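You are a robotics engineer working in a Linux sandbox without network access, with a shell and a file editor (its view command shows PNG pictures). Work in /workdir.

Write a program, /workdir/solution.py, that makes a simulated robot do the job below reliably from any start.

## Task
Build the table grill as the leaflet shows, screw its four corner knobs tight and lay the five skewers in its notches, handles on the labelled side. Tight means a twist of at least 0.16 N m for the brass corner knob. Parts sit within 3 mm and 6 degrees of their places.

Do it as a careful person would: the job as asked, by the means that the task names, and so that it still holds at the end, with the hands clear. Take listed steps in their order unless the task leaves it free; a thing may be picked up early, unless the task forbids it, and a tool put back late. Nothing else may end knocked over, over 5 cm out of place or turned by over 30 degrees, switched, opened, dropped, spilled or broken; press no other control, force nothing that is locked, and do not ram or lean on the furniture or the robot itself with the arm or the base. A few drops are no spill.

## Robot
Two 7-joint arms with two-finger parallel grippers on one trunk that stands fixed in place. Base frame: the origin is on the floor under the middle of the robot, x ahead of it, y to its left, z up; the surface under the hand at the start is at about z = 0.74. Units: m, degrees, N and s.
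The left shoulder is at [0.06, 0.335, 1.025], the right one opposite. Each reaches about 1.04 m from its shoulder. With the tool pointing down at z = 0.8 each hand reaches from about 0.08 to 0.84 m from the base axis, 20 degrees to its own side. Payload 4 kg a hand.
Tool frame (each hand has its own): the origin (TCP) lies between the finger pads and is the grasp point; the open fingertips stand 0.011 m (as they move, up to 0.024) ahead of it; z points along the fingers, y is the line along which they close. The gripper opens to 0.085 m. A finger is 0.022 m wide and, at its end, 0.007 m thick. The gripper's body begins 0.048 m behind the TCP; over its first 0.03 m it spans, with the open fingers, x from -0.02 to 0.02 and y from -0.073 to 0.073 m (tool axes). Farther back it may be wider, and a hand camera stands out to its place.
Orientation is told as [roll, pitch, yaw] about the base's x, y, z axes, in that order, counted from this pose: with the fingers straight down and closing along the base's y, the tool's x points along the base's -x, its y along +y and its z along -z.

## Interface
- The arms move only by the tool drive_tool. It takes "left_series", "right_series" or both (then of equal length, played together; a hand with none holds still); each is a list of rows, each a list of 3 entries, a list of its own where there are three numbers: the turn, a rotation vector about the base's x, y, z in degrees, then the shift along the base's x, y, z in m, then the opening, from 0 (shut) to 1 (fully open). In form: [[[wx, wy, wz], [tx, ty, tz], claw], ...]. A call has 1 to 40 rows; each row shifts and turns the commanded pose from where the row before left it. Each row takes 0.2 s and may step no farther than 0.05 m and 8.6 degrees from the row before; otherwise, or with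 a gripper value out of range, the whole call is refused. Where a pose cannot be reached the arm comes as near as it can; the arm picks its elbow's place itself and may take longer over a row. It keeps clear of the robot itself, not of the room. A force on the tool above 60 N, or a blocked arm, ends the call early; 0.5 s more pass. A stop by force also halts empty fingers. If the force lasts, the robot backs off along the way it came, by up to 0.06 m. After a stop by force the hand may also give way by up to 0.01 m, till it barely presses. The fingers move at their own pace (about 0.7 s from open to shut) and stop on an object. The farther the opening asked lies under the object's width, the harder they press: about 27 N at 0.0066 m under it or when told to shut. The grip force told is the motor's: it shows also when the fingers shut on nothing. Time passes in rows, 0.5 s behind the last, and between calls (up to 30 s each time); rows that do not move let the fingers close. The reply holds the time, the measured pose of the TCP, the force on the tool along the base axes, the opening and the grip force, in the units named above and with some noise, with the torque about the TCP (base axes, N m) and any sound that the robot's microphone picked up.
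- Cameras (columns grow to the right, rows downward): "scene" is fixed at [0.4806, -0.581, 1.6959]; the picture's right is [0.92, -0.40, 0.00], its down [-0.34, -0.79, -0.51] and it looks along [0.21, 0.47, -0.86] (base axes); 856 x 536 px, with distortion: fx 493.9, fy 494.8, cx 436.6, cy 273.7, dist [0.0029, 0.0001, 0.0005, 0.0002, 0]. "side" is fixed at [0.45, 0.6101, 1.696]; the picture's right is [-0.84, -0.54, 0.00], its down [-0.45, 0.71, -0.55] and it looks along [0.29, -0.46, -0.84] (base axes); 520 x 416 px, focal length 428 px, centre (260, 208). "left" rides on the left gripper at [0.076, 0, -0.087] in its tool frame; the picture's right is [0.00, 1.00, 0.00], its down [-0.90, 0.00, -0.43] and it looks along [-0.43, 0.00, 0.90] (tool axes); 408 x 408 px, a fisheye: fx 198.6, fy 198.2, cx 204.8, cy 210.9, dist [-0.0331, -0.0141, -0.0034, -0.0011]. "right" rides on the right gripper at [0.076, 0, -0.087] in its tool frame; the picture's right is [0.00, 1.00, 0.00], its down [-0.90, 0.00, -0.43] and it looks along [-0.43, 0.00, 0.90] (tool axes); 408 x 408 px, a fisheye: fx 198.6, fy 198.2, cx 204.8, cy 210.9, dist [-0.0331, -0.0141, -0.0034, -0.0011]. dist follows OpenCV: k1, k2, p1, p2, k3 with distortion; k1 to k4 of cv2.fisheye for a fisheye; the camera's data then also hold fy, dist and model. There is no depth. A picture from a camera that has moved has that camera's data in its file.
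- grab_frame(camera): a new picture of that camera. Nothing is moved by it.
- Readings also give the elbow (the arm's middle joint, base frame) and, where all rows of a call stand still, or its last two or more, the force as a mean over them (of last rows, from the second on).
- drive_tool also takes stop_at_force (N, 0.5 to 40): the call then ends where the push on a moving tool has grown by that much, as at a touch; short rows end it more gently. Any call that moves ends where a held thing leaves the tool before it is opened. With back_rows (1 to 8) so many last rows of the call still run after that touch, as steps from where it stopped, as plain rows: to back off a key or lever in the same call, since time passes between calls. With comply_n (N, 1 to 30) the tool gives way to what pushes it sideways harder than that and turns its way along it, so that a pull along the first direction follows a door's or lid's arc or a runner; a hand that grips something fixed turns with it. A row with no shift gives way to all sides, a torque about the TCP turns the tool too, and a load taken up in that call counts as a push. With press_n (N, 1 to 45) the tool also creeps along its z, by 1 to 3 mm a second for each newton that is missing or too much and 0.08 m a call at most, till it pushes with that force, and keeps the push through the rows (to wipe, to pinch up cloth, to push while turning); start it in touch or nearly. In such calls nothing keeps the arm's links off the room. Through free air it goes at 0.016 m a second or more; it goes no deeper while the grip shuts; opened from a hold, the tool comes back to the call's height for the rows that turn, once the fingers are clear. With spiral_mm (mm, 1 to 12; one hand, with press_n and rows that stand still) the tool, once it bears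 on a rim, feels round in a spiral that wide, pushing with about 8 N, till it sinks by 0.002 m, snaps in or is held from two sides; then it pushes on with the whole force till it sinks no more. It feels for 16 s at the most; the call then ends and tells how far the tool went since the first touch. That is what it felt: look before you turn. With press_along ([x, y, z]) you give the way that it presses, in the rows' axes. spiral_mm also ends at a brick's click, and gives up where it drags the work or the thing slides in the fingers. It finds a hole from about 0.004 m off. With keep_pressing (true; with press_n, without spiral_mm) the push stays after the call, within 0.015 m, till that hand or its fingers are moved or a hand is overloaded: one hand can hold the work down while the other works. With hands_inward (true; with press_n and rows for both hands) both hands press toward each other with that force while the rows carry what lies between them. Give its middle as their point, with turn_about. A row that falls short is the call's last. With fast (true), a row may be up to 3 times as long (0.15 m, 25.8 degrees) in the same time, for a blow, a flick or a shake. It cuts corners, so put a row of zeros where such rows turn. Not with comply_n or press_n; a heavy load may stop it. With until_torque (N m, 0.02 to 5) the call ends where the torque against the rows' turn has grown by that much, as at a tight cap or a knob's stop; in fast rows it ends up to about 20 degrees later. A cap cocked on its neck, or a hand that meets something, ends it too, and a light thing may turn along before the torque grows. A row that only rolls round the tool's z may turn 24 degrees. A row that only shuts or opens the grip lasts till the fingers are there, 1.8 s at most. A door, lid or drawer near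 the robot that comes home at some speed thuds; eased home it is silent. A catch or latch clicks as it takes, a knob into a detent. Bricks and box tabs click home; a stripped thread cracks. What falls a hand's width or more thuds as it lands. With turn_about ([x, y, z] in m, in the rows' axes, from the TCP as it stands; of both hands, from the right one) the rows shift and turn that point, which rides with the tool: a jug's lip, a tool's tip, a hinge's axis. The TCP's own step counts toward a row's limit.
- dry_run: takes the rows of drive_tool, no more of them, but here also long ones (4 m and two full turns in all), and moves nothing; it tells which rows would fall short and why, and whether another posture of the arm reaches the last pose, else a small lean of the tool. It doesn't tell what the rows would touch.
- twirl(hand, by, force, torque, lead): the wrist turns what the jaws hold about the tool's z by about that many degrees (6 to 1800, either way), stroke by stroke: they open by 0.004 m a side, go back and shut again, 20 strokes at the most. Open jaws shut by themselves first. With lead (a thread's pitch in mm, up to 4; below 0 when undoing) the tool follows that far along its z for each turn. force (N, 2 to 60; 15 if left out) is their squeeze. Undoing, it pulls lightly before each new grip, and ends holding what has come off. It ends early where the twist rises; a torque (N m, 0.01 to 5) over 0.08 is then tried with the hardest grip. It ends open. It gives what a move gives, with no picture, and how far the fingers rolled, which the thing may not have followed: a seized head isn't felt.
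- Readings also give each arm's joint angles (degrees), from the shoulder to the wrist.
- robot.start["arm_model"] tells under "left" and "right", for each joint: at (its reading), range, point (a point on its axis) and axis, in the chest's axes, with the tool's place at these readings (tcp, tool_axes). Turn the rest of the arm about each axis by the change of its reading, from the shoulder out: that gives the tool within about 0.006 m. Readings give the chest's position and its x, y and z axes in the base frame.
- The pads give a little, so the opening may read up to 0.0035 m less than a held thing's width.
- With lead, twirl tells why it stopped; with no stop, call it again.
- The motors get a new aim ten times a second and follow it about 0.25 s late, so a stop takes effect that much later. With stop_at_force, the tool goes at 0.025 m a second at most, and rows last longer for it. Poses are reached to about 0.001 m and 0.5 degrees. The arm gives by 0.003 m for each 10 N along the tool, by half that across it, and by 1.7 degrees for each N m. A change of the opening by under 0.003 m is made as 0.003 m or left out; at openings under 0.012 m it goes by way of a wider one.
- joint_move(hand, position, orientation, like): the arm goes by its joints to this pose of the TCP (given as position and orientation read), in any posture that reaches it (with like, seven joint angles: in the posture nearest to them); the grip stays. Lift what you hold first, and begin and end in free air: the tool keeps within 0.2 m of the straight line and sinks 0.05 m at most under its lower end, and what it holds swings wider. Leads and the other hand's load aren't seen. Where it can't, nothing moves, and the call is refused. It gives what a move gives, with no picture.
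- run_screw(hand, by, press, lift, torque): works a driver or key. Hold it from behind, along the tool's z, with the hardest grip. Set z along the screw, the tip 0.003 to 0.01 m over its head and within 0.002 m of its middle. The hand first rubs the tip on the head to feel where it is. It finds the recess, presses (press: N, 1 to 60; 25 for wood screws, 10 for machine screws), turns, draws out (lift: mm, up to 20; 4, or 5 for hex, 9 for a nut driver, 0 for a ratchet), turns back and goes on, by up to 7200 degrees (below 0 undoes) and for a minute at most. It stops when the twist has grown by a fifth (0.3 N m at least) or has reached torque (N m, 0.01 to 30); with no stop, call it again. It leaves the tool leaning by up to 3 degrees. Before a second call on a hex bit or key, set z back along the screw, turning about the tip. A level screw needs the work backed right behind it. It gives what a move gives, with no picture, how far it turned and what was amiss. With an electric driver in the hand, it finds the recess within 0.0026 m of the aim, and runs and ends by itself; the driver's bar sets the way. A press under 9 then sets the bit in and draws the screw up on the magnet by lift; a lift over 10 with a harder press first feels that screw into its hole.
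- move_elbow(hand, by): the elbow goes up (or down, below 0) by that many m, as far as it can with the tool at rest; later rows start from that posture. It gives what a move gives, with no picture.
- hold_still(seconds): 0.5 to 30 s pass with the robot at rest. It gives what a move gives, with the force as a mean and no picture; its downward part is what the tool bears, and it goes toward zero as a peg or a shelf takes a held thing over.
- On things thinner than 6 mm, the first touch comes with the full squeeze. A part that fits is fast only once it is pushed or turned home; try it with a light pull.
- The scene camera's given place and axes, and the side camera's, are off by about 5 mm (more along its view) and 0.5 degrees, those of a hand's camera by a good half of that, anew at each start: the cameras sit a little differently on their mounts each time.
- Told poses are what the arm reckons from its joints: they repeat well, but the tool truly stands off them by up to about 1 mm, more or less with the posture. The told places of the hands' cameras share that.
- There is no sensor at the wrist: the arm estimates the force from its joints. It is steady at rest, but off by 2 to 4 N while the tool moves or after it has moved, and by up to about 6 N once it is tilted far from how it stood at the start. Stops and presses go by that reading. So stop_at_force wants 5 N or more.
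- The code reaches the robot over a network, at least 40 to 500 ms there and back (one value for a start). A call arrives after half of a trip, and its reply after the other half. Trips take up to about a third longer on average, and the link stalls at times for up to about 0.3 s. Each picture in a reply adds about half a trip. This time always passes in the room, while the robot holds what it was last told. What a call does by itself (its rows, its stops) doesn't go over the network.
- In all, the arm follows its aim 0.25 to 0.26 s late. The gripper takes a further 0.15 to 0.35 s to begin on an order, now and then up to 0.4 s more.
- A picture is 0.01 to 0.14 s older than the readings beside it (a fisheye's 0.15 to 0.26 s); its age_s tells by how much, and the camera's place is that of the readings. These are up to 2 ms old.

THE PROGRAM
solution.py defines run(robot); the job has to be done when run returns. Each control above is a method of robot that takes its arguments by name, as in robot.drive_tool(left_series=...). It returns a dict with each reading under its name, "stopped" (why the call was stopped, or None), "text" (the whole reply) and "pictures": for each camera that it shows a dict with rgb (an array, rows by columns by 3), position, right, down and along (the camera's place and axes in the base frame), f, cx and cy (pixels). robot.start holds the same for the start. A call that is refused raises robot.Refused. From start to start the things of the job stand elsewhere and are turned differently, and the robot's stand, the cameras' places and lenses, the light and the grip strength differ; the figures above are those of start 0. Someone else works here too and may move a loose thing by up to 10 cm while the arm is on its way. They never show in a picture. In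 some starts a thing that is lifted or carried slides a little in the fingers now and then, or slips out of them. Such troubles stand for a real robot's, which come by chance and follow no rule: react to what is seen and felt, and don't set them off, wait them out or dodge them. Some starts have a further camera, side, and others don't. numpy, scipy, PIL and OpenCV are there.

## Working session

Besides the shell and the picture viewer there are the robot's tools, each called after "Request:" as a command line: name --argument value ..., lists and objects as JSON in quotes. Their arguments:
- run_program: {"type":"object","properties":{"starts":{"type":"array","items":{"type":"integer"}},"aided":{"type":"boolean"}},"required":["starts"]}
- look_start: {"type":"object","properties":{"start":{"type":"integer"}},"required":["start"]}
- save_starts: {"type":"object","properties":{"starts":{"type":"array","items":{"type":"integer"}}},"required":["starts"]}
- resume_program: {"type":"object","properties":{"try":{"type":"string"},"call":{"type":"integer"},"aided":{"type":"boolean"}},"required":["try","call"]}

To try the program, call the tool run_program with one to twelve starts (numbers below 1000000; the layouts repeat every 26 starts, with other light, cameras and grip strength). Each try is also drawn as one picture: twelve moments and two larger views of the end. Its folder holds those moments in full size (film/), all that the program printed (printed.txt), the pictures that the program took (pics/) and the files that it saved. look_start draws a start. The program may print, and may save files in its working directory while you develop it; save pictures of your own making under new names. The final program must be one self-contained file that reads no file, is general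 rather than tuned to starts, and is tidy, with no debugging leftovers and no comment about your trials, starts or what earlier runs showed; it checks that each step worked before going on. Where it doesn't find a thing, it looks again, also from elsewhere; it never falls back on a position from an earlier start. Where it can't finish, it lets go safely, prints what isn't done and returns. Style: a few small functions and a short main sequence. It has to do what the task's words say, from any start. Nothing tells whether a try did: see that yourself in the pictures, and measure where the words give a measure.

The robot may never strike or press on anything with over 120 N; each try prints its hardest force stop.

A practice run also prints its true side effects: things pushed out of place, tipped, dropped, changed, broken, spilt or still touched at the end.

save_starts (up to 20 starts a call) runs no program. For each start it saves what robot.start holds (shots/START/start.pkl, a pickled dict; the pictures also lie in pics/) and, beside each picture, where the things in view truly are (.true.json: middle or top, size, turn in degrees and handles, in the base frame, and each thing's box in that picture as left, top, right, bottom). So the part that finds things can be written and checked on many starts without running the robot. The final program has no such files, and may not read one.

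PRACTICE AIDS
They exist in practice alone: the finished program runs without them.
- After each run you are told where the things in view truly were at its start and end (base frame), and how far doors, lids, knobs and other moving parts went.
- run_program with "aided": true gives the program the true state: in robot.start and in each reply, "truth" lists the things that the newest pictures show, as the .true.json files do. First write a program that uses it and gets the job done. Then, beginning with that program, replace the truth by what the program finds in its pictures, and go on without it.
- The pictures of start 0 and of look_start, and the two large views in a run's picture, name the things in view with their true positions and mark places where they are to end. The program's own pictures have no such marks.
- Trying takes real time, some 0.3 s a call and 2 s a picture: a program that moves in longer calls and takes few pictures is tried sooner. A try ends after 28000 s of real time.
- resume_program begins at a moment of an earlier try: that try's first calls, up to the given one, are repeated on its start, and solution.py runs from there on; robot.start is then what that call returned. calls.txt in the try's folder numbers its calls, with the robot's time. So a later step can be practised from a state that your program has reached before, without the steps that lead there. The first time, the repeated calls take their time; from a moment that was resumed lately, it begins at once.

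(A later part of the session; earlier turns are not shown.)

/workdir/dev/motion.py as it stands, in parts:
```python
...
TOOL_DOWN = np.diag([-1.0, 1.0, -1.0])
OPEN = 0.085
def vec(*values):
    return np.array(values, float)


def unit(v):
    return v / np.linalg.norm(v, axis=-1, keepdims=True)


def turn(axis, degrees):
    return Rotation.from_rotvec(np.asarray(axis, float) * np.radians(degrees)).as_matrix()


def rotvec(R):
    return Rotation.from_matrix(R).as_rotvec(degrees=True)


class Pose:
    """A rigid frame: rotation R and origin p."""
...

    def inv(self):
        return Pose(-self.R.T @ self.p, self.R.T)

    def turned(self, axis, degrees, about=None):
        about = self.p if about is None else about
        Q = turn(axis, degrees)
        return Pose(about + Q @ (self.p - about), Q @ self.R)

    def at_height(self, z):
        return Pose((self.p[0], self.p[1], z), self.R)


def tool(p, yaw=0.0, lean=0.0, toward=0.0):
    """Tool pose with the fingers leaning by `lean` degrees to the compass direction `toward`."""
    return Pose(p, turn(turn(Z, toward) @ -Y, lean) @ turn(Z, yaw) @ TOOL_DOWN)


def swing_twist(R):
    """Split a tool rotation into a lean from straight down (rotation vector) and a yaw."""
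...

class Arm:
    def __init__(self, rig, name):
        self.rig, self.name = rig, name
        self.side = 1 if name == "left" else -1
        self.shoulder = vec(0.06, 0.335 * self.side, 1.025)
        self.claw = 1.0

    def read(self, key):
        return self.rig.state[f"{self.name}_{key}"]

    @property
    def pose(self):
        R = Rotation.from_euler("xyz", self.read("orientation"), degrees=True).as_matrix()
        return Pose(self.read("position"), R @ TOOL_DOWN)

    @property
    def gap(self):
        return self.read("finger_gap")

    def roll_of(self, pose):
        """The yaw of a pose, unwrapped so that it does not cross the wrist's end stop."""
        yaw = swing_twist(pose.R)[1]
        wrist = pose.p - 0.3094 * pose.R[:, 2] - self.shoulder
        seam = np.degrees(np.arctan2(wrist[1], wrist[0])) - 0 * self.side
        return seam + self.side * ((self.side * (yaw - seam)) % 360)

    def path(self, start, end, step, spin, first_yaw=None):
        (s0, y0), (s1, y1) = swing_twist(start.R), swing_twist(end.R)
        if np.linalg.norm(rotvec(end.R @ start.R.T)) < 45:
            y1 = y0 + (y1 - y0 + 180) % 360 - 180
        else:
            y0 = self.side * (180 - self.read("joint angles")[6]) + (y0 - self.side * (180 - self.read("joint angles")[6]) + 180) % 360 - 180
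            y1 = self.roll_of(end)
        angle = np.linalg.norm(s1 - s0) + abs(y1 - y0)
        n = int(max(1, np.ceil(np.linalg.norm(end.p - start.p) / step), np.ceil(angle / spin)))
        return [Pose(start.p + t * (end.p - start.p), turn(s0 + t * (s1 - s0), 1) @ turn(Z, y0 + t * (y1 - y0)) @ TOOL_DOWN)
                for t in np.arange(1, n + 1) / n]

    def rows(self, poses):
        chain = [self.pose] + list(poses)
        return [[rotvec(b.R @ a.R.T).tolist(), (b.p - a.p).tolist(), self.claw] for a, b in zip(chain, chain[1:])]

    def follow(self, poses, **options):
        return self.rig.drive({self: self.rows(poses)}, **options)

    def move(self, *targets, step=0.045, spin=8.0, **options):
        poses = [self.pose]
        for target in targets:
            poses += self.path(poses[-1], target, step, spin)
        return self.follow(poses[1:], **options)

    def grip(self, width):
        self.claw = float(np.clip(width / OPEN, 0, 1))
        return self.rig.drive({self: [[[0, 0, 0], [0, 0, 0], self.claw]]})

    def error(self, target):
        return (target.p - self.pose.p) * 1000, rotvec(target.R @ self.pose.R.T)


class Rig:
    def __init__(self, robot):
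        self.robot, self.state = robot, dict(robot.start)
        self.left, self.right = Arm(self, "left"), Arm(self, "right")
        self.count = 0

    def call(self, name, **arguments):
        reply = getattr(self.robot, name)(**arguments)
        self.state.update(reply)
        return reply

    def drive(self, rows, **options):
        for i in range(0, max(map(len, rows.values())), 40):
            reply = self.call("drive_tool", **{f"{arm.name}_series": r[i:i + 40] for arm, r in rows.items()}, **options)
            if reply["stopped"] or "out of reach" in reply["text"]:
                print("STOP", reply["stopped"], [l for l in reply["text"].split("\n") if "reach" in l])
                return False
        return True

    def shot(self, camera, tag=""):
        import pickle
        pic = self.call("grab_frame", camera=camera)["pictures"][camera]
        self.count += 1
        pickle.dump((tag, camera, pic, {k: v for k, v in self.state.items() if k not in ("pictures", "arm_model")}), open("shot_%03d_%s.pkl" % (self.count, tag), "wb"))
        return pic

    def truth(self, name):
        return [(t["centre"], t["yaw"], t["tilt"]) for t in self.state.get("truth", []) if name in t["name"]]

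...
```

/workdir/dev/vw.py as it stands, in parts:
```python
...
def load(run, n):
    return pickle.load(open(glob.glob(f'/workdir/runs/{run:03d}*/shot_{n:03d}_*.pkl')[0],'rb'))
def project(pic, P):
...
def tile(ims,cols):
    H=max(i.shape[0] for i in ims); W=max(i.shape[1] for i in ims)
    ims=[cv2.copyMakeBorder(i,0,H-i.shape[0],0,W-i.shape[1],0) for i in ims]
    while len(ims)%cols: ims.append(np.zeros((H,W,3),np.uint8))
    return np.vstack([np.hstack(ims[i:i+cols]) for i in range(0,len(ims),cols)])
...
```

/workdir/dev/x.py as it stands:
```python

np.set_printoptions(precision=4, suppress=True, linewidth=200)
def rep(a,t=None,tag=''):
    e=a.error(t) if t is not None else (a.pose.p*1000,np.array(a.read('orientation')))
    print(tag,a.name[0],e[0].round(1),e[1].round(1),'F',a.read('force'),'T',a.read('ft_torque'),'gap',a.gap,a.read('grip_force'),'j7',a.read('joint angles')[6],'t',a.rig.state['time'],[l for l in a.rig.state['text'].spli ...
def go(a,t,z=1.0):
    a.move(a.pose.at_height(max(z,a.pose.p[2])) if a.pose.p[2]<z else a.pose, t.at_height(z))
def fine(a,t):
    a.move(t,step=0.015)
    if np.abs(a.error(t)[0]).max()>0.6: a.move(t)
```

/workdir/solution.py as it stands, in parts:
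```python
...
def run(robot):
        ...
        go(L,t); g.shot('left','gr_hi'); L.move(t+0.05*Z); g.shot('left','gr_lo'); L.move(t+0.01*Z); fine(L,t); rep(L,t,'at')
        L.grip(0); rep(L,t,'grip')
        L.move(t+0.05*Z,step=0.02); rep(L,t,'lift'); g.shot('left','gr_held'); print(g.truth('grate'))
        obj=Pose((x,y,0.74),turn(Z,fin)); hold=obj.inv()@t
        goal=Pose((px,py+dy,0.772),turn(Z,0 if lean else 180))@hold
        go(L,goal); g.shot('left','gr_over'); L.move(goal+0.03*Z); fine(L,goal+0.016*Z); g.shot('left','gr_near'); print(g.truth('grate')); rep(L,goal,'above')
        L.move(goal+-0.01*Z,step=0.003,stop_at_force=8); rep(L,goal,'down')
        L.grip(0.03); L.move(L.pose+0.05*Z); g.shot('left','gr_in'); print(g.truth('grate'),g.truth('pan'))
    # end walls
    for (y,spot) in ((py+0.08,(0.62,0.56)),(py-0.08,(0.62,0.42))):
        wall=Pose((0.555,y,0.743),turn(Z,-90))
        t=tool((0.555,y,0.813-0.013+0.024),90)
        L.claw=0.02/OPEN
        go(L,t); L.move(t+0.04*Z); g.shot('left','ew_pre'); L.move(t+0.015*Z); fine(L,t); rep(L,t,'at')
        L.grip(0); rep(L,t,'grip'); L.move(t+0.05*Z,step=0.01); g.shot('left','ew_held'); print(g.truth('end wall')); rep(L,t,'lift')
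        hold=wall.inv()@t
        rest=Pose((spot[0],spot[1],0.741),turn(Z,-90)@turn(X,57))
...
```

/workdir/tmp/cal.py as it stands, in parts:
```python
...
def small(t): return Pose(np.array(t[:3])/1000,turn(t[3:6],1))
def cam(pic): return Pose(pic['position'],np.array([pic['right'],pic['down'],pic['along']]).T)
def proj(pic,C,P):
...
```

View /workdir/tmp/v.png

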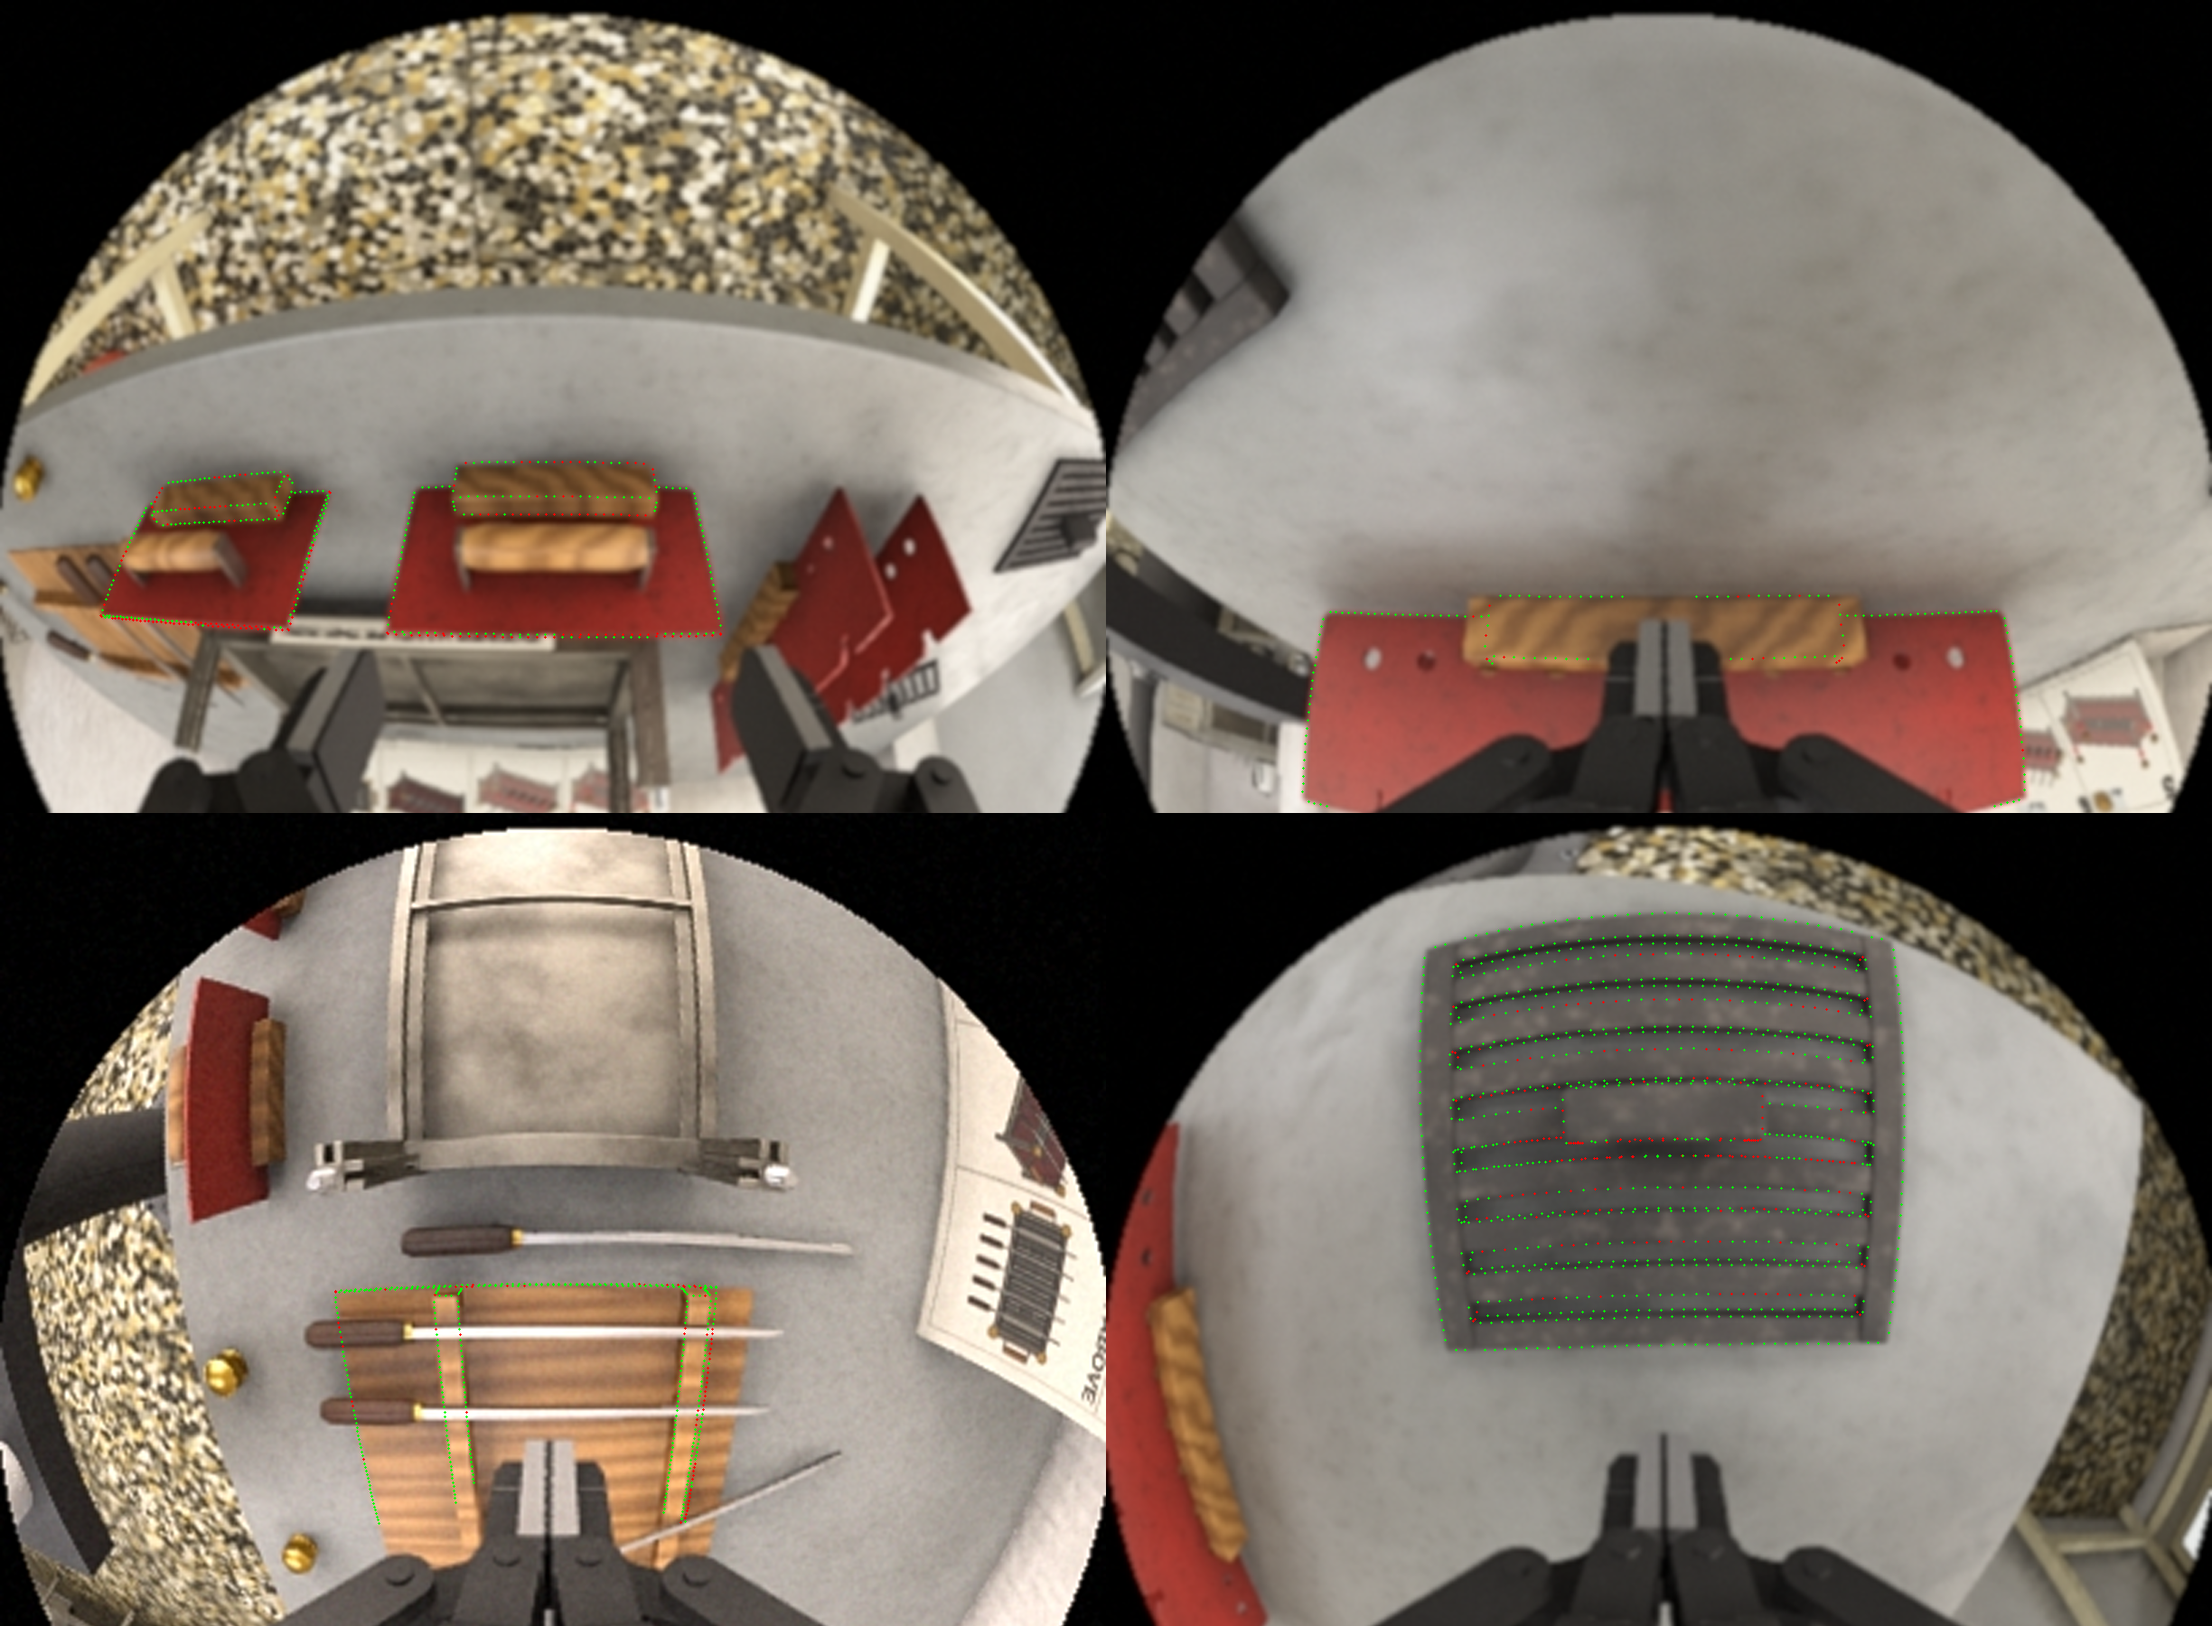

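```bash
cd /workdir
cat >> dev/x.py <<'E'
def wall_of(t):
    c,yaw,tilt=t; R=turn(Z,yaw)@turn(X,tilt)
    return Pose(np.array(c)-R@vec(0,-0.014,0.035),R)
def near(g,name,p):
    return min(g.truth(name),key=lambda t:np.linalg.norm(np.array(t[0])[:2]-np.array(p)[:2]))
def still(a,n=1): return a.rig.drive({a:[[[0,0,0],[0,0,0],a.claw]]*n})
E
cat > dev/e7.py <<'E'
def run(robot):
    g=Rig(robot); L,R=g.left,g.right
    L.claw=0.032/OPEN
    t=tool((0.56,0.42,0.85),91); go(L,t,0.95); L.move(t)
    for i in range(5):
        print(g.state['time'],L.error(t)); 
        if i in (0,1,4):
            p=g.shot('left','s'); print('   cam',(np.array(p['position'])-t@vec(0.0763,0,-0.0866))*1000)
        still(L)
    for h in (0.012,0.008,0.016):
        g.shot('left','look'); W=wall_of(near(g,'end wall',(0.58,0.42))); top=W@vec(0,0,0.07)
        out=unit(W.R[:,2]*[1,1,0]); m=np.arccos(W.R[2,2]); gap=h*np.tan(m)
        yaw=np.degrees(np.arctan2(W.R[1,0],W.R[0,0]))+180
        t=tool(top-out*gap/2+(0.024-h)*Z,yaw)
        L.claw=(gap+0.014)/OPEN
        L.move(t+0.03*Z); L.move(t,step=0.01); rep(L,t,'at')
        L.grip(0); rep(L,t,'grip'); g.shot('left','jam'); print(near(g,'end wall',top))
        up=tool(W.p+(0.07+0.024-h)*Z,yaw)
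        L.move(t+0.012*Z-0.008*out,t+0.025*Z-0.025*out,up+0.01*Z,step=0.006); rep(L,t,'lift'); g.shot('left','up'); print(near(g,'end wall',top))
        if L.gap<0.001: L.grip(0.03); continue
        # let down along the arc
        B=Pose(W.p,turn(Z,yaw-180)); B.p[2]=0.7405
        def at(a,off): return tool((B@Pose(R=turn(X,a)))@vec(0,0,0.07)+(0.024-h)*Z-out*off,yaw)
        L.move(at(0,0).turned(B.R[:,0],12,B.p)+0.002*Z,step=0.005); rep(L,t,'down')
        L.grip(0.03)
        L.follow([at(a,0.014)+-0.002*Z for a in np.arange(15,61,3.)]); L.move(L.pose+0.006*out); L.move(L.pose+0.05*Z); rep(L,t,'off')
    g.shot('left','look'); print(near(g,'end wall',(0.58,0.42)))
E
cat dev/motion.py dev/hand.py dev/x.py dev/e7.py > solution.py; tail -1 runs/009_start9/calls.txt
```

```text
75 132.8 s drive_tool
```

Request:
resume_program --try "009_start9" --call 75 --aided true

```text
start 9: the program crashed; ended at 152 s after 15 calls; force stops 0; side effects: mg end1 is still touched; picture: runs/010_start9/film.png
truly, at the start (base frame, m): notched grill wall middle [0.67, 0.245, 0.778], turned 0.0 degrees; grill end wall middle [0.541, 0.115, 0.778], turned -90.0 degrees; cast charcoal grate middle [0.549, 0.471, 0.754], turned -169.0 degrees; notched grill wall middle [0.67, 0.297, 0.778], turned 0.0 degrees; grill end wall middle [0.541, -0.045, 0.778], turned -90.0 degrees; cast charcoal grate middle [0.845, 0.469, 0.754], turned 131.0 degrees; dark-handled skewer middle [0.7, -0.177, 0.76], turned -90.0 degrees; dark-handled skewer middle [0.7, -0.221, 0.76], turned -90.0 degrees; dark-handled skewer middle [0.754, -0.134, 0.745], turned -90.0 degrees; dark-handled skewer middle [0.779, -0.301, 0.761], turned -74.0 degrees; dark-handled skewer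 middle [0.705, -0.433, 0.745], turned -65.0 degrees; brass corner knob middle [0.601, 0.13, 0.752], turned 168.0 degrees; brass corner knob middle [0.509, -0.202, 0.752], turned 27.0 degrees; brass corner knob middle [0.523, -0.345, 0.752], turned -53.0 degrees; brass corner knob middle [0.538, -0.42, 0.752], turned -179.0 degrees; table grill pan middle [0.705, 0.035, 0.801], turned -90.0 degrees
truly, at the end (base frame, m): notched grill wall middle [0.67, 0.245, 0.778], turned 0.0 degrees; grill end wall middle [0.541, 0.112, 0.778], turned -90.0 degrees; cast charcoal grate middle [0.705, 0.098, 0.791], turned -90.0 degrees; notched grill wall middle [0.67, 0.297, 0.778], turned 0.0 degrees; grill end wall middle [0.586, 0.419, 0.751], turned -89.0 degrees; cast charcoal grate middle [0.708, -0.026, 0.785], turned 90.0 degrees; dark-handled skewer middle [0.7, -0.177, 0.76], turned -90.0 degrees; dark-handled skewer middle [0.7, -0.221, 0.76], turned -90.0 degrees; dark-handled skewer middle [0.754, -0.134, 0.745], turned -90.0 degrees; dark-handled skewer middle [0.779, -0.301, 0.761], turned -74.0 degrees; dark-handled skewer middle [0.705, -0.433, 0.745], turned -65.0 degrees; brass corner knob middle [0.601, 0.13, 0.752], turned 168.0 degrees; brass corner knob middle [0.509, -0.202, 0.752], turned 27.0 degrees; brass corner knob middle [0.523, -0.345, 0.752], turned -53.0 degrees; brass corner knob middle [0.538, -0.42, 0.752], turned -179.0 degrees; table grill pan middle [0.705, 0.034, 0.801], turned -90.0 degrees
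139.0 (array([-0.2,  1. , -0.4]), array([0.1   , 0.0016, 0.2   ]))
   cam [ 0.5684 -0.4116 -0.3   ]
140.8 (array([-0.6,  0.5,  0.1]), array([0.1   , 0.0016, 0.2   ]))
   cam [ 0.5684 -0.4116 -0.1   ]
142.5 (array([-0.6,  0.5,  0.2]), array([0.1   , 0.0016, 0.2   ]))
143.6 (array([-0.6,  0.5,  0.2]), array([0.1   , 0.0016, 0.2   ]))
144.7 (array([-0.6,  0.5,  0.2]), array([0.1   , 0.0016, 0.2   ]))
   cam [ 0.5684 -0.5116 -0.1   ]
at l [-0.1 -0.5  0.2] [ 0.1 -0.1  0.2] F [-2.5, 1.6, 2.9] T [-0.32, -0.43, 0.04] gap 0.0347 0.0 j7 110.0 t 150.1 []
grip l [-2.8  0.3 -7.3] [-0.   1.3  0.2] F [-3.8, 1.3, 13.5] T [-0.31, -0.76, -0.22] gap 0.0147 35.4 j7 110.2 t 151.6 []
([0.586, 0.419, 0.751], -89.0, 52)
Traceback (most recent call last):
  File "solution.py", line 210, in run
    L.move(t+0.012*Z-0.008*out,t+0.025*Z-0.025*out,up+0.01*Z,step=0.006); rep(L,t,'lift'); g.shot('left','up'); print(near(g,'end wall',top))
           ~~~~~~~~~^~~~~~~~~~
TypeError: unsupported operand type(s) for -: 'Pose' and 'float'
```

```bash
cd /workdir && python3 - <<'E'
s=open('dev/motion.py').read()
s=s.replace('''    def inv(self):''','''    def __sub__(self, shift):
        return Pose(self.p - shift, self.R)

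    def inv(self):''')
open('dev/motion.py','w').write(s)
s=open('dev/e7.py').read()
a=s.index("    for i in range(5)"); b=s.index("    for h in")
open('dev/e7.py','w').write(s[:a]+s[b:])
E
cat dev/motion.py dev/hand.py dev/x.py dev/e7.py > solution.py
```

```text
(no output)
```

Request:
resume_program --try "009_start9" --call 75 --aided true

```text
start 9: the program crashed; ended at 153 s after 12 calls; force stops 0; side effects: mg end1 is still touched; picture: runs/011_start9/film.png
truly, at the start (base frame, m): notched grill wall middle [0.67, 0.245, 0.778], turned 0.0 degrees; grill end wall middle [0.541, 0.115, 0.778], turned -90.0 degrees; cast charcoal grate middle [0.549, 0.471, 0.754], turned -169.0 degrees; notched grill wall middle [0.67, 0.297, 0.778], turned 0.0 degrees; grill end wall middle [0.541, -0.045, 0.778], turned -90.0 degrees; cast charcoal grate middle [0.845, 0.469, 0.754], turned 131.0 degrees; dark-handled skewer middle [0.7, -0.177, 0.76], turned -90.0 degrees; dark-handled skewer middle [0.7, -0.221, 0.76], turned -90.0 degrees; dark-handled skewer middle [0.754, -0.134, 0.745], turned -90.0 degrees; dark-handled skewer middle [0.779, -0.301, 0.761], turned -74.0 degrees; dark-handled skewer middle [0.705, -0.433, 0.745], turned -65.0 degrees; brass corner knob middle [0.601, 0.13, 0.752], turned 168.0 degrees; brass corner knob middle [0.509, -0.202, 0.752], turned 27.0 degrees; brass corner knob middle [0.523, -0.345, 0.752], turned -53.0 degrees; brass corner knob middle [0.538, -0.42, 0.752], turned -179.0 degrees; table grill pan middle [0.705, 0.035, 0.801], turned -90.0 degrees
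truly, at the end (base frame, m): notched grill wall middle [0.67, 0.245, 0.778], turned 0.0 degrees; grill end wall middle [0.541, 0.112, 0.778], turned -90.0 degrees; cast charcoal grate middle [0.705, 0.098, 0.791], turned -90.0 degrees; notched grill wall middle [0.67, 0.297, 0.778], turned 0.0 degrees; grill end wall middle [0.594, 0.419, 0.767], turned -88.0 degrees; cast charcoal grate middle [0.708, -0.026, 0.785], turned 90.0 degrees; dark-handled skewer middle [0.7, -0.177, 0.76], turned -90.0 degrees; dark-handled skewer middle [0.7, -0.221, 0.76], turned -90.0 degrees; dark-handled skewer middle [0.754, -0.134, 0.745], turned -90.0 degrees; dark-handled skewer middle [0.779, -0.301, 0.761], turned -74.0 degrees; dark-handled skewer middle [0.705, -0.433, 0.745], turned -65.0 degrees; brass corner knob middle [0.601, 0.13, 0.752], turned 168.0 degrees; brass corner knob middle [0.509, -0.202, 0.752], turned 27.0 degrees; brass corner knob middle [0.523, -0.345, 0.752], turned -53.0 degrees; brass corner knob middle [0.538, -0.42, 0.752], turned -179.0 degrees; table grill pan middle [0.705, 0.034, 0.801], turned -90.0 degrees
at l [ 1.  -0.  -0.4] [-0.1 -0.1 -0. ] F [-0.6, 2.3, 0.3] T [-0.58, 0.05, 0.13] gap 0.0347 0.0 j7 109.8 t 142.9 []
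grip l [-1.6  0.4 -7.9] [-0.1  1.1  0.1] F [-4.2, -0.6, 10.8] T [-0.24, -0.81, -0.25] gap 0.014 35.7 j7 110.1 t 144.4 []
([0.585, 0.419, 0.751], -89.0, 52)
lift l [-48.7  -1.4 -36.5] [ 0.3 -1.   0.1] F [-1.0, 2.5, -1.3] T [-0.5, -0.39, -0.03] gap 0.0021 30.1 j7 108.1 t 148.3 []
([0.604, 0.421, 0.777], -89.0, 1)
down l [-32.8  -0.4 -33.9] [-0.1 11.8 -0.4] F [-0.5, 2.0, -1.8] T [-0.31, -0.1, 0.01] gap 0.0021 30.5 j7 113.1 t 150.7 []
Traceback (most recent call last):
  File "solution.py", line 215, in run
    L.follow([at(a,0.014)+-0.002*Z for a in np.arange(15,61,3.)]); L.move(L.pose+0.006*out); L.move(L.pose+0.05*Z); rep(L,t,'off')
    ~~~~~~~~^^^^^^^^^^^^^^^^^^^^^^^^^^^^^^^^^^^^^^^^^^^^^^^^^^^^^
  File "solution.py", line 112, in follow
    return self.rig.drive({self: self.rows(poses)}, **options)
           ~~~~~~~~~~~~~~^^^^^^^^^^^^^^^^^^^^^^^^^^^^^^^^^^^^^
  File "solution.py", line 141, in drive
    reply = self.call("drive_tool", **{f"{arm.name}_series": r[i:i + 40] for arm, r in rows.items()}, **options)
  File "solution.py", line 135, in call
    reply = getattr(self.robot, name)(**arguments)
Refused: row 1 steps farther than a row can; nothing moved
```

```bash
cd /workdir && ls runs/006_start5 | tr '\n' ' '; cat > tmp/c.py <<'E'
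import sys,pickle; sys.path.insert(0,'dev'); import vw
exec(open('dev/motion.py').read())
def draw(im,pic,T,col,k):
    for poly in ([(-59.5,0,0),(59.5,0,0),(59.5,0,70),(-59.5,0,70),(-59.5,0,0)],[(-30,0,48),(-30,-22,48),(30,-22,48),(30,0,48)]):
        uv=vw.project(pic,T@(np.array(poly)/1000)); cv2.polylines(im,[((uv+.5)*k).astype(np.int32)],False,col,1)
def both(pic,c,yaw,k=2):
    im=cv2.resize(np.ascontiguousarray(pic['rgb'][:,:,::-1]),None,fx=k,fy=k,interpolation=cv2.INTER_CUBIC)
    for dy,col in ((0,(0,255,0)),(180,(255,255,0))):
        R=turn(Z,yaw+dy)@turn(X,144); draw(im,pic,Pose(np.array(c)-R@vec(0,-0.014,0.035),R),col,k)
    return im
ims=[both(vw.load(6,n)[2],(0.544,0.051,0.761),77) for n in (1,3,5)]+[both(vw.load(8,1)[2],(0.610,0.108,0.761),82)]
cv2.imwrite('tmp/v.png',vw.tile(ims,2))
E
python3 tmp/c.py
```

```text
calls.txt film film.png pics printed.txt shot_001_c0.pkl shot_002_c1.pkl shot_003_b0.pkl shot_004_c2.pkl shot_005_b1.pkl shot_006_b2.pkl shot_007_end.pkl solution.py 
```

View /workdir/tmp/v.png

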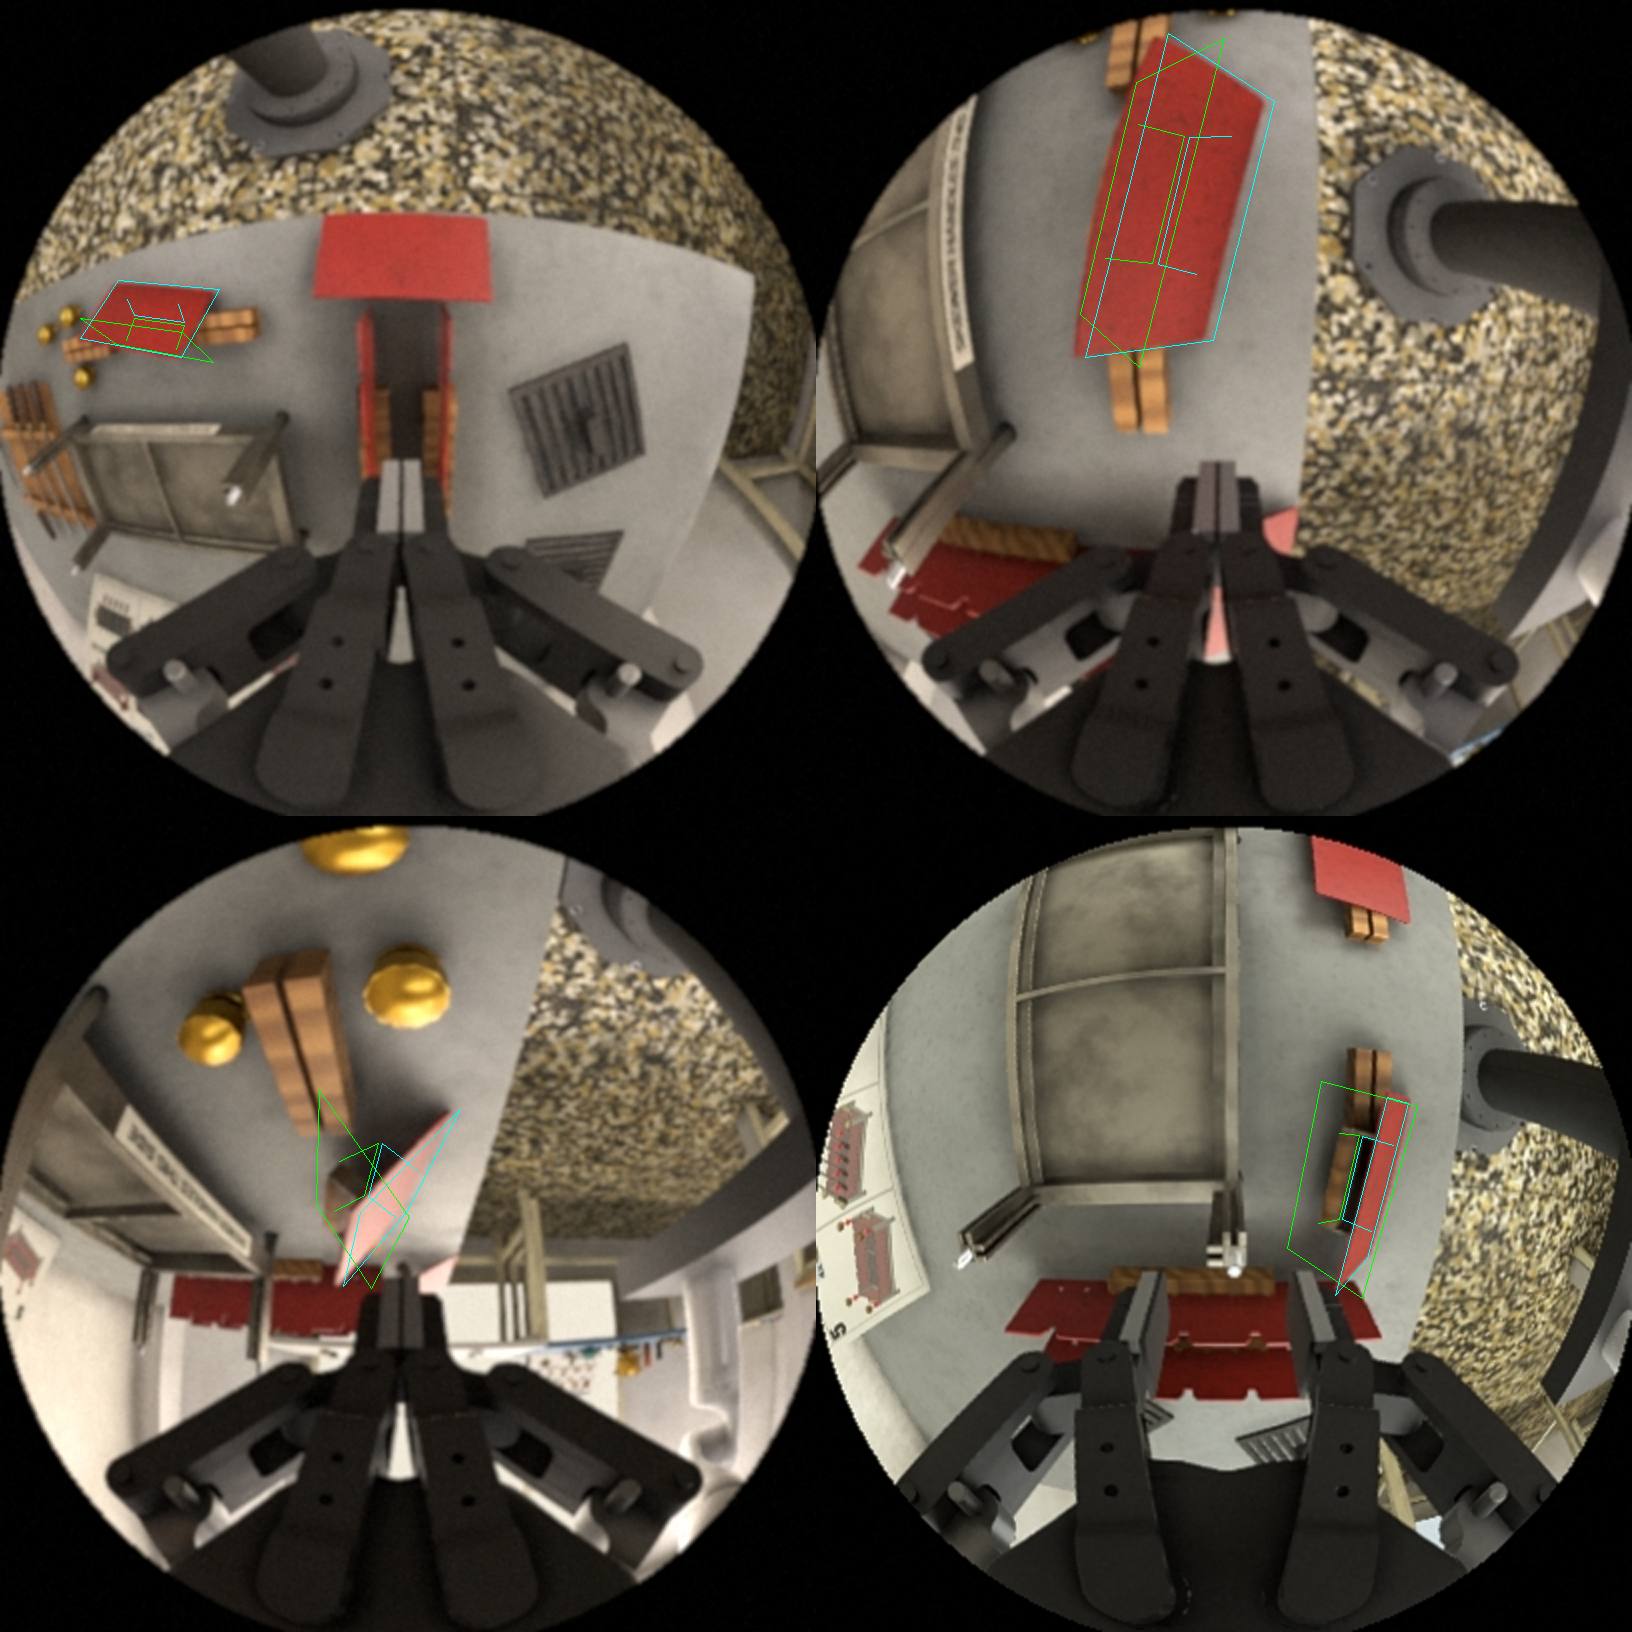

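```bash
cd /workdir && python3 - <<'E'
s=open('dev/motion.py').read()
a=s.index("class Arm:"); b=s.index("class Rig:")
s=s[:a]+'''class Arm:
    def __init__(self, rig, name):
        self.rig, self.name = rig, name
        self.side = 1 if name == "left" else -1
        self.shoulder = vec(0.06, 0.335 * self.side, 1.025)
        self.claw = min(1.0, self.gap / OPEN) if self.read("grip_force") < 10 else 0.0
        self.aim = self.pose

    def read(self, key):
        return self.rig.state[f"{self.name}_{key}"]

    @property
    def pose(self):
        R = Rotation.from_euler("xyz", self.read("orientation"), degrees=True).as_matrix()
        return Pose(self.read("position"), R @ TOOL_DOWN)

    @property
    def gap(self):
        return self.read("finger_gap")

    def roll(self, pose):
        """How far the wrist is rolled from the middle of its range at this pose, in degrees."""
        wrist = pose.p - 0.3094 * pose.R[:, 2] - self.shoulder
        return (swing_twist(pose.R)[1] - np.degrees(np.arctan2(wrist[1], wrist[0]))) % 360 - 180

    def path(self, start, end, step, spin):
        (s0, y0), (s1, y1) = swing_twist(start.R), swing_twist(end.R)
        rolled = self.roll(end) - self.roll(start)
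        dy = (y1 - y0 + 180) % 360 - 180
        if abs(dy) > 30:
            dy += 360 * round((rolled - dy) / 360)
        angle = np.hypot(np.linalg.norm(s1 - s0), dy) * 1.1
        n = int(max(1, np.ceil(np.linalg.norm(end.p - start.p) / step), np.ceil(angle / spin)))
        return [Pose(start.p + t * (end.p - start.p), turn(s0 + t * (s1 - s0), 1) @ turn(Z, y0 + t * dy) @ TOOL_DOWN)
                for t in np.arange(1, n + 1) / n]

    def rows(self, targets, step=0.048, spin=8.4, rest=0):
        chain = [self.aim]
        for target in targets:
            chain += self.path(chain[-1], target, step, spin)
        chain += chain[-1:] * rest
        self.aim = chain[-1]
        return [[rotvec(b.R @ a.R.T).tolist(), (b.p - a.p).tolist(), self.claw] for a, b in zip(chain, chain[1:])]

    def move(self, *targets, step=0.048, spin=8.4, rest=0, **options):
        return self.rig.drive({self: self.rows(targets, step, spin, rest)}, **options)

    def trim(self, target):
        """Come to rest at the target, and take out what the arm is off by."""
        self.move(target, step=0.02, rest=2)
        self.aim = self.pose
        return self.move(target, rest=1)

    def grip(self, width):
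        self.claw = float(np.clip(width / OPEN, 0, 1))
        return self.move(self.aim)

    def error(self, target):
        return (target.p - self.pose.p) * 1000, rotvec(target.R @ self.pose.R.T)


'''+s[b:]
s=s.replace('''                print("STOP", reply["stopped"], [l for l in reply["text"].split("\\n") if "reach" in l])
''','''                print("STOP", reply["stopped"], [l for l in reply["text"].split("\\n") if "reach" in l])
                for arm in rows:
                    arm.aim = arm.pose
''')
open('dev/motion.py','w').write(s)
s=open('dev/x.py').read()
s=s.replace('''def go(a,t,z=1.0):
    a.move(a.pose.at_height(max(z,a.pose.p[2])) if a.pose.p[2]<z else a.pose, t.at_height(z))''','''def go(a,t,z=0.95):
    z=max(z,t.p[2]); return a.move(a.aim.at_height(max(z,a.aim.p[2])), t.at_height(z))''')
s=s.replace('''R=turn(Z,yaw)@turn(X,tilt)''','''R=turn(Z,yaw)@turn(X,tilt) if not 30<tilt<42 else turn(Z,yaw+180)@turn(X,180-tilt)''')
s+='''
def pinch_pose(a,W,along=0,h=0.014,lean=0,beta=0):
    """returns tool pose, opening"""
    up=W.R[2,2]>0; e=W@vec(along,0,0.07*up); u=-W.R[:,2]*(1 if up else -1)
    c=np.cross(W.R[:,0],Z); c=unit(c*np.sign(c@u+1e-9)); ap=-Z*np.cos(np.radians(lean))+c*np.sin(np.radians(lean))
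    m=np.arccos(np.clip(u@ap,-1,1)); c=unit(c-(c@ap)*ap); gap=h*np.tan(m)
    tip=e+(h-0.011*abs(np.sin(np.radians(beta))))*ap+gap/2*c
    z=ap*np.cos(np.radians(beta))+W.R[:,0]*np.sin(np.radians(beta))
    opts=[Pose(tip-0.024*z,np.array([np.cross(s*c,z),s*c,z]).T) for s in (1,-1)]
    return min(opts,key=lambda t:abs(a.roll(t))),gap+0.014
'''
open('dev/x.py','w').write(s)
E
cat > dev/e8.py <<'E'
def run(robot):
    g=Rig(robot); L,R=g.left,g.right
    px,py=0.755,-0.015
    R.move(tool((0.45,-0.4,1.05),-150))
    for (x,y,fin,lean,dy) in ((0.607,0.421,-63,20,0.061),(0.830,0.354,-45,25,-0.061)):
        tip=vec(x,y,0.7475+0.011*np.sin(np.radians(lean)))
        t=tool(tip,fin+180,lean,fin); t=t-0.0238*t.R[:,2]
        L.claw=0.03/OPEN
        go(L,t); L.move(t+0.04*Z,rest=2); g.shot('left','gr_lo'); L.trim(t); rep(L,t,'at')
        L.grip(0)
        L.move(t+0.05*Z,step=0.02,rest=2); rep(L,t+0.05*Z,'lift'); g.shot('left','gr_held')
        hold=Pose((x,y,0.74),turn(Z,fin)).inv()@t
        goal=Pose((px,py+dy,0.7733))@hold; off=-np.sign(dy)*0.02*Y
        go(L,goal+off); L.move(goal+off+0.025*Z,goal+0.012*Z,rest=2); rep(L,goal+0.012*Z,'coarse'); L.trim(goal+0.012*Z); g.shot('left','gr_near'); print(near(g,'grate',goal.p)); rep(L,goal+0.012*Z,'above')
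        L.move(goal-0.001*Z,step=0.003,rest=2); rep(L,goal,'down')
        L.grip(0.03); L.move(L.aim+0.05*Z,rest=2); g.shot('left','gr_in'); print(near(g,'grate',goal.p),g.truth('pan'))
    # B wall by left
    W=wall_of(((0.610,0.108,0.761),82,36)); t,op=pinch_pose(L,W,-0.0,0.015); L.claw=op/OPEN
    t,op=pinch_pose(L,W,0.025,0.015,beta=8)
    print(t.p,t.R[:,2],op)
    go(L,t); L.move(t+0.05*Z,rest=2); g.shot('left','B'); L.move(t,step=0.015); rep(L,t,'at'); L.grip(0); rep(L,t,'grip')
    L.move(t+0.06*Z,step=0.01,rest=2); g.shot('left','Bup'); tr=near(g,'end wall',t.p); print(tr); rep(L,t,'lift')
    Rw=turn(Z,tr[1]+180)@turn(X,180); 
    if Rw[:,0]@W.R[:,0]<0: Rw=turn(Z,180)@Rw
    Wh=Pose(np.array(tr[0])-Rw@vec(0,-0.014,0.035),Rw); hold=Wh.inv()@L.pose; print('hold',hold.p)
    Rr=turn(Z,0)@turn(X,115); rest=Pose(vec(0.63,0.45,0.7475)-Rr@vec(0,-0.022,0.048),Rr); goal=rest@hold; print(goal.p,goal.R[:,2],L.roll(goal))
    if goal.R[1,2]>0: print('wrong way')
    go(L,goal,1.0); L.move(goal+0.015*Z); L.move(goal,step=0.004); rep(L,goal,'tip')
    L.grip(0.03); g.shot('left','Btip'); print(near(g,'end wall',goal.p)); L.move(L.aim-0.05*L.aim.R[:,2],step=0.008); L.move(L.aim+0.05*Z); g.shot('left','Bdone'); print(near(g,'end wall',goal.p)); rep(L)
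    go(L,tool((0.55,0.35,1.0),150))
    # C wall by right
    W=wall_of(((0.610,-0.134,0.751),88,75)); t,op=pinch_pose(R,W,0.028,0.012,lean=10,beta=-10); R.claw=op/OPEN; print(t.p,t.R[:,2],op)
    go(R,t); R.move(t+0.05*Z,rest=2); g.shot('right','C'); R.move(t,step=0.015); rep(R,t,'at'); R.grip(0); rep(R,t,'grip'); g.shot('right','Cjam'); print(near(g,'end wall',t.p))
    R.move(t+0.07*Z-0.02*X,step=0.008,rest=2); g.shot('right','Cup'); tr=near(g,'end wall',t.p); print(tr); rep(R,t,'lift')
E
cat dev/motion.py dev/hand.py dev/x.py dev/e8.py > solution.py; cat > tmp/c.py <<'E'
exec(open('solution.py').read())
class A:
    shoulder=vec(.06,.335,1.025); roll=Arm.roll
W=wall_of(((0.610,0.108,0.761),82,36)); print(W.p,W.R)
t,op=pinch_pose(A(),W,0.025,0.015,beta=8); print(t.p,t.R,op)
Rr=turn(Z,0)@turn(X,115); print(Rr)
E
python3 tmp/c.py
```

```text
[0.6192 0.1067 0.7975] [[-0.1392 -0.8011 -0.5821]
 [-0.9903  0.1126  0.0818]
 [ 0.      0.5878 -0.809 ]]
[0.6107 0.086  0.8078] [[-0.1378 -0.9903 -0.0194]
 [-0.9806  0.1392 -0.1378]
 [ 0.1392  0.     -0.9903]] 0.02489813792008041
[[ 1.      0.      0.    ]
 [ 0.     -0.4226 -0.9063]
 [ 0.      0.9063 -0.4226]]
```

```bash
cd /workdir && sed -i '/t,op=pinch_pose(L,W,0.025,0.015,beta=8)/d' dev/e8.py && cat dev/motion.py dev/hand.py dev/x.py dev/e8.py > solution.py
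```

```text
(no output)
```

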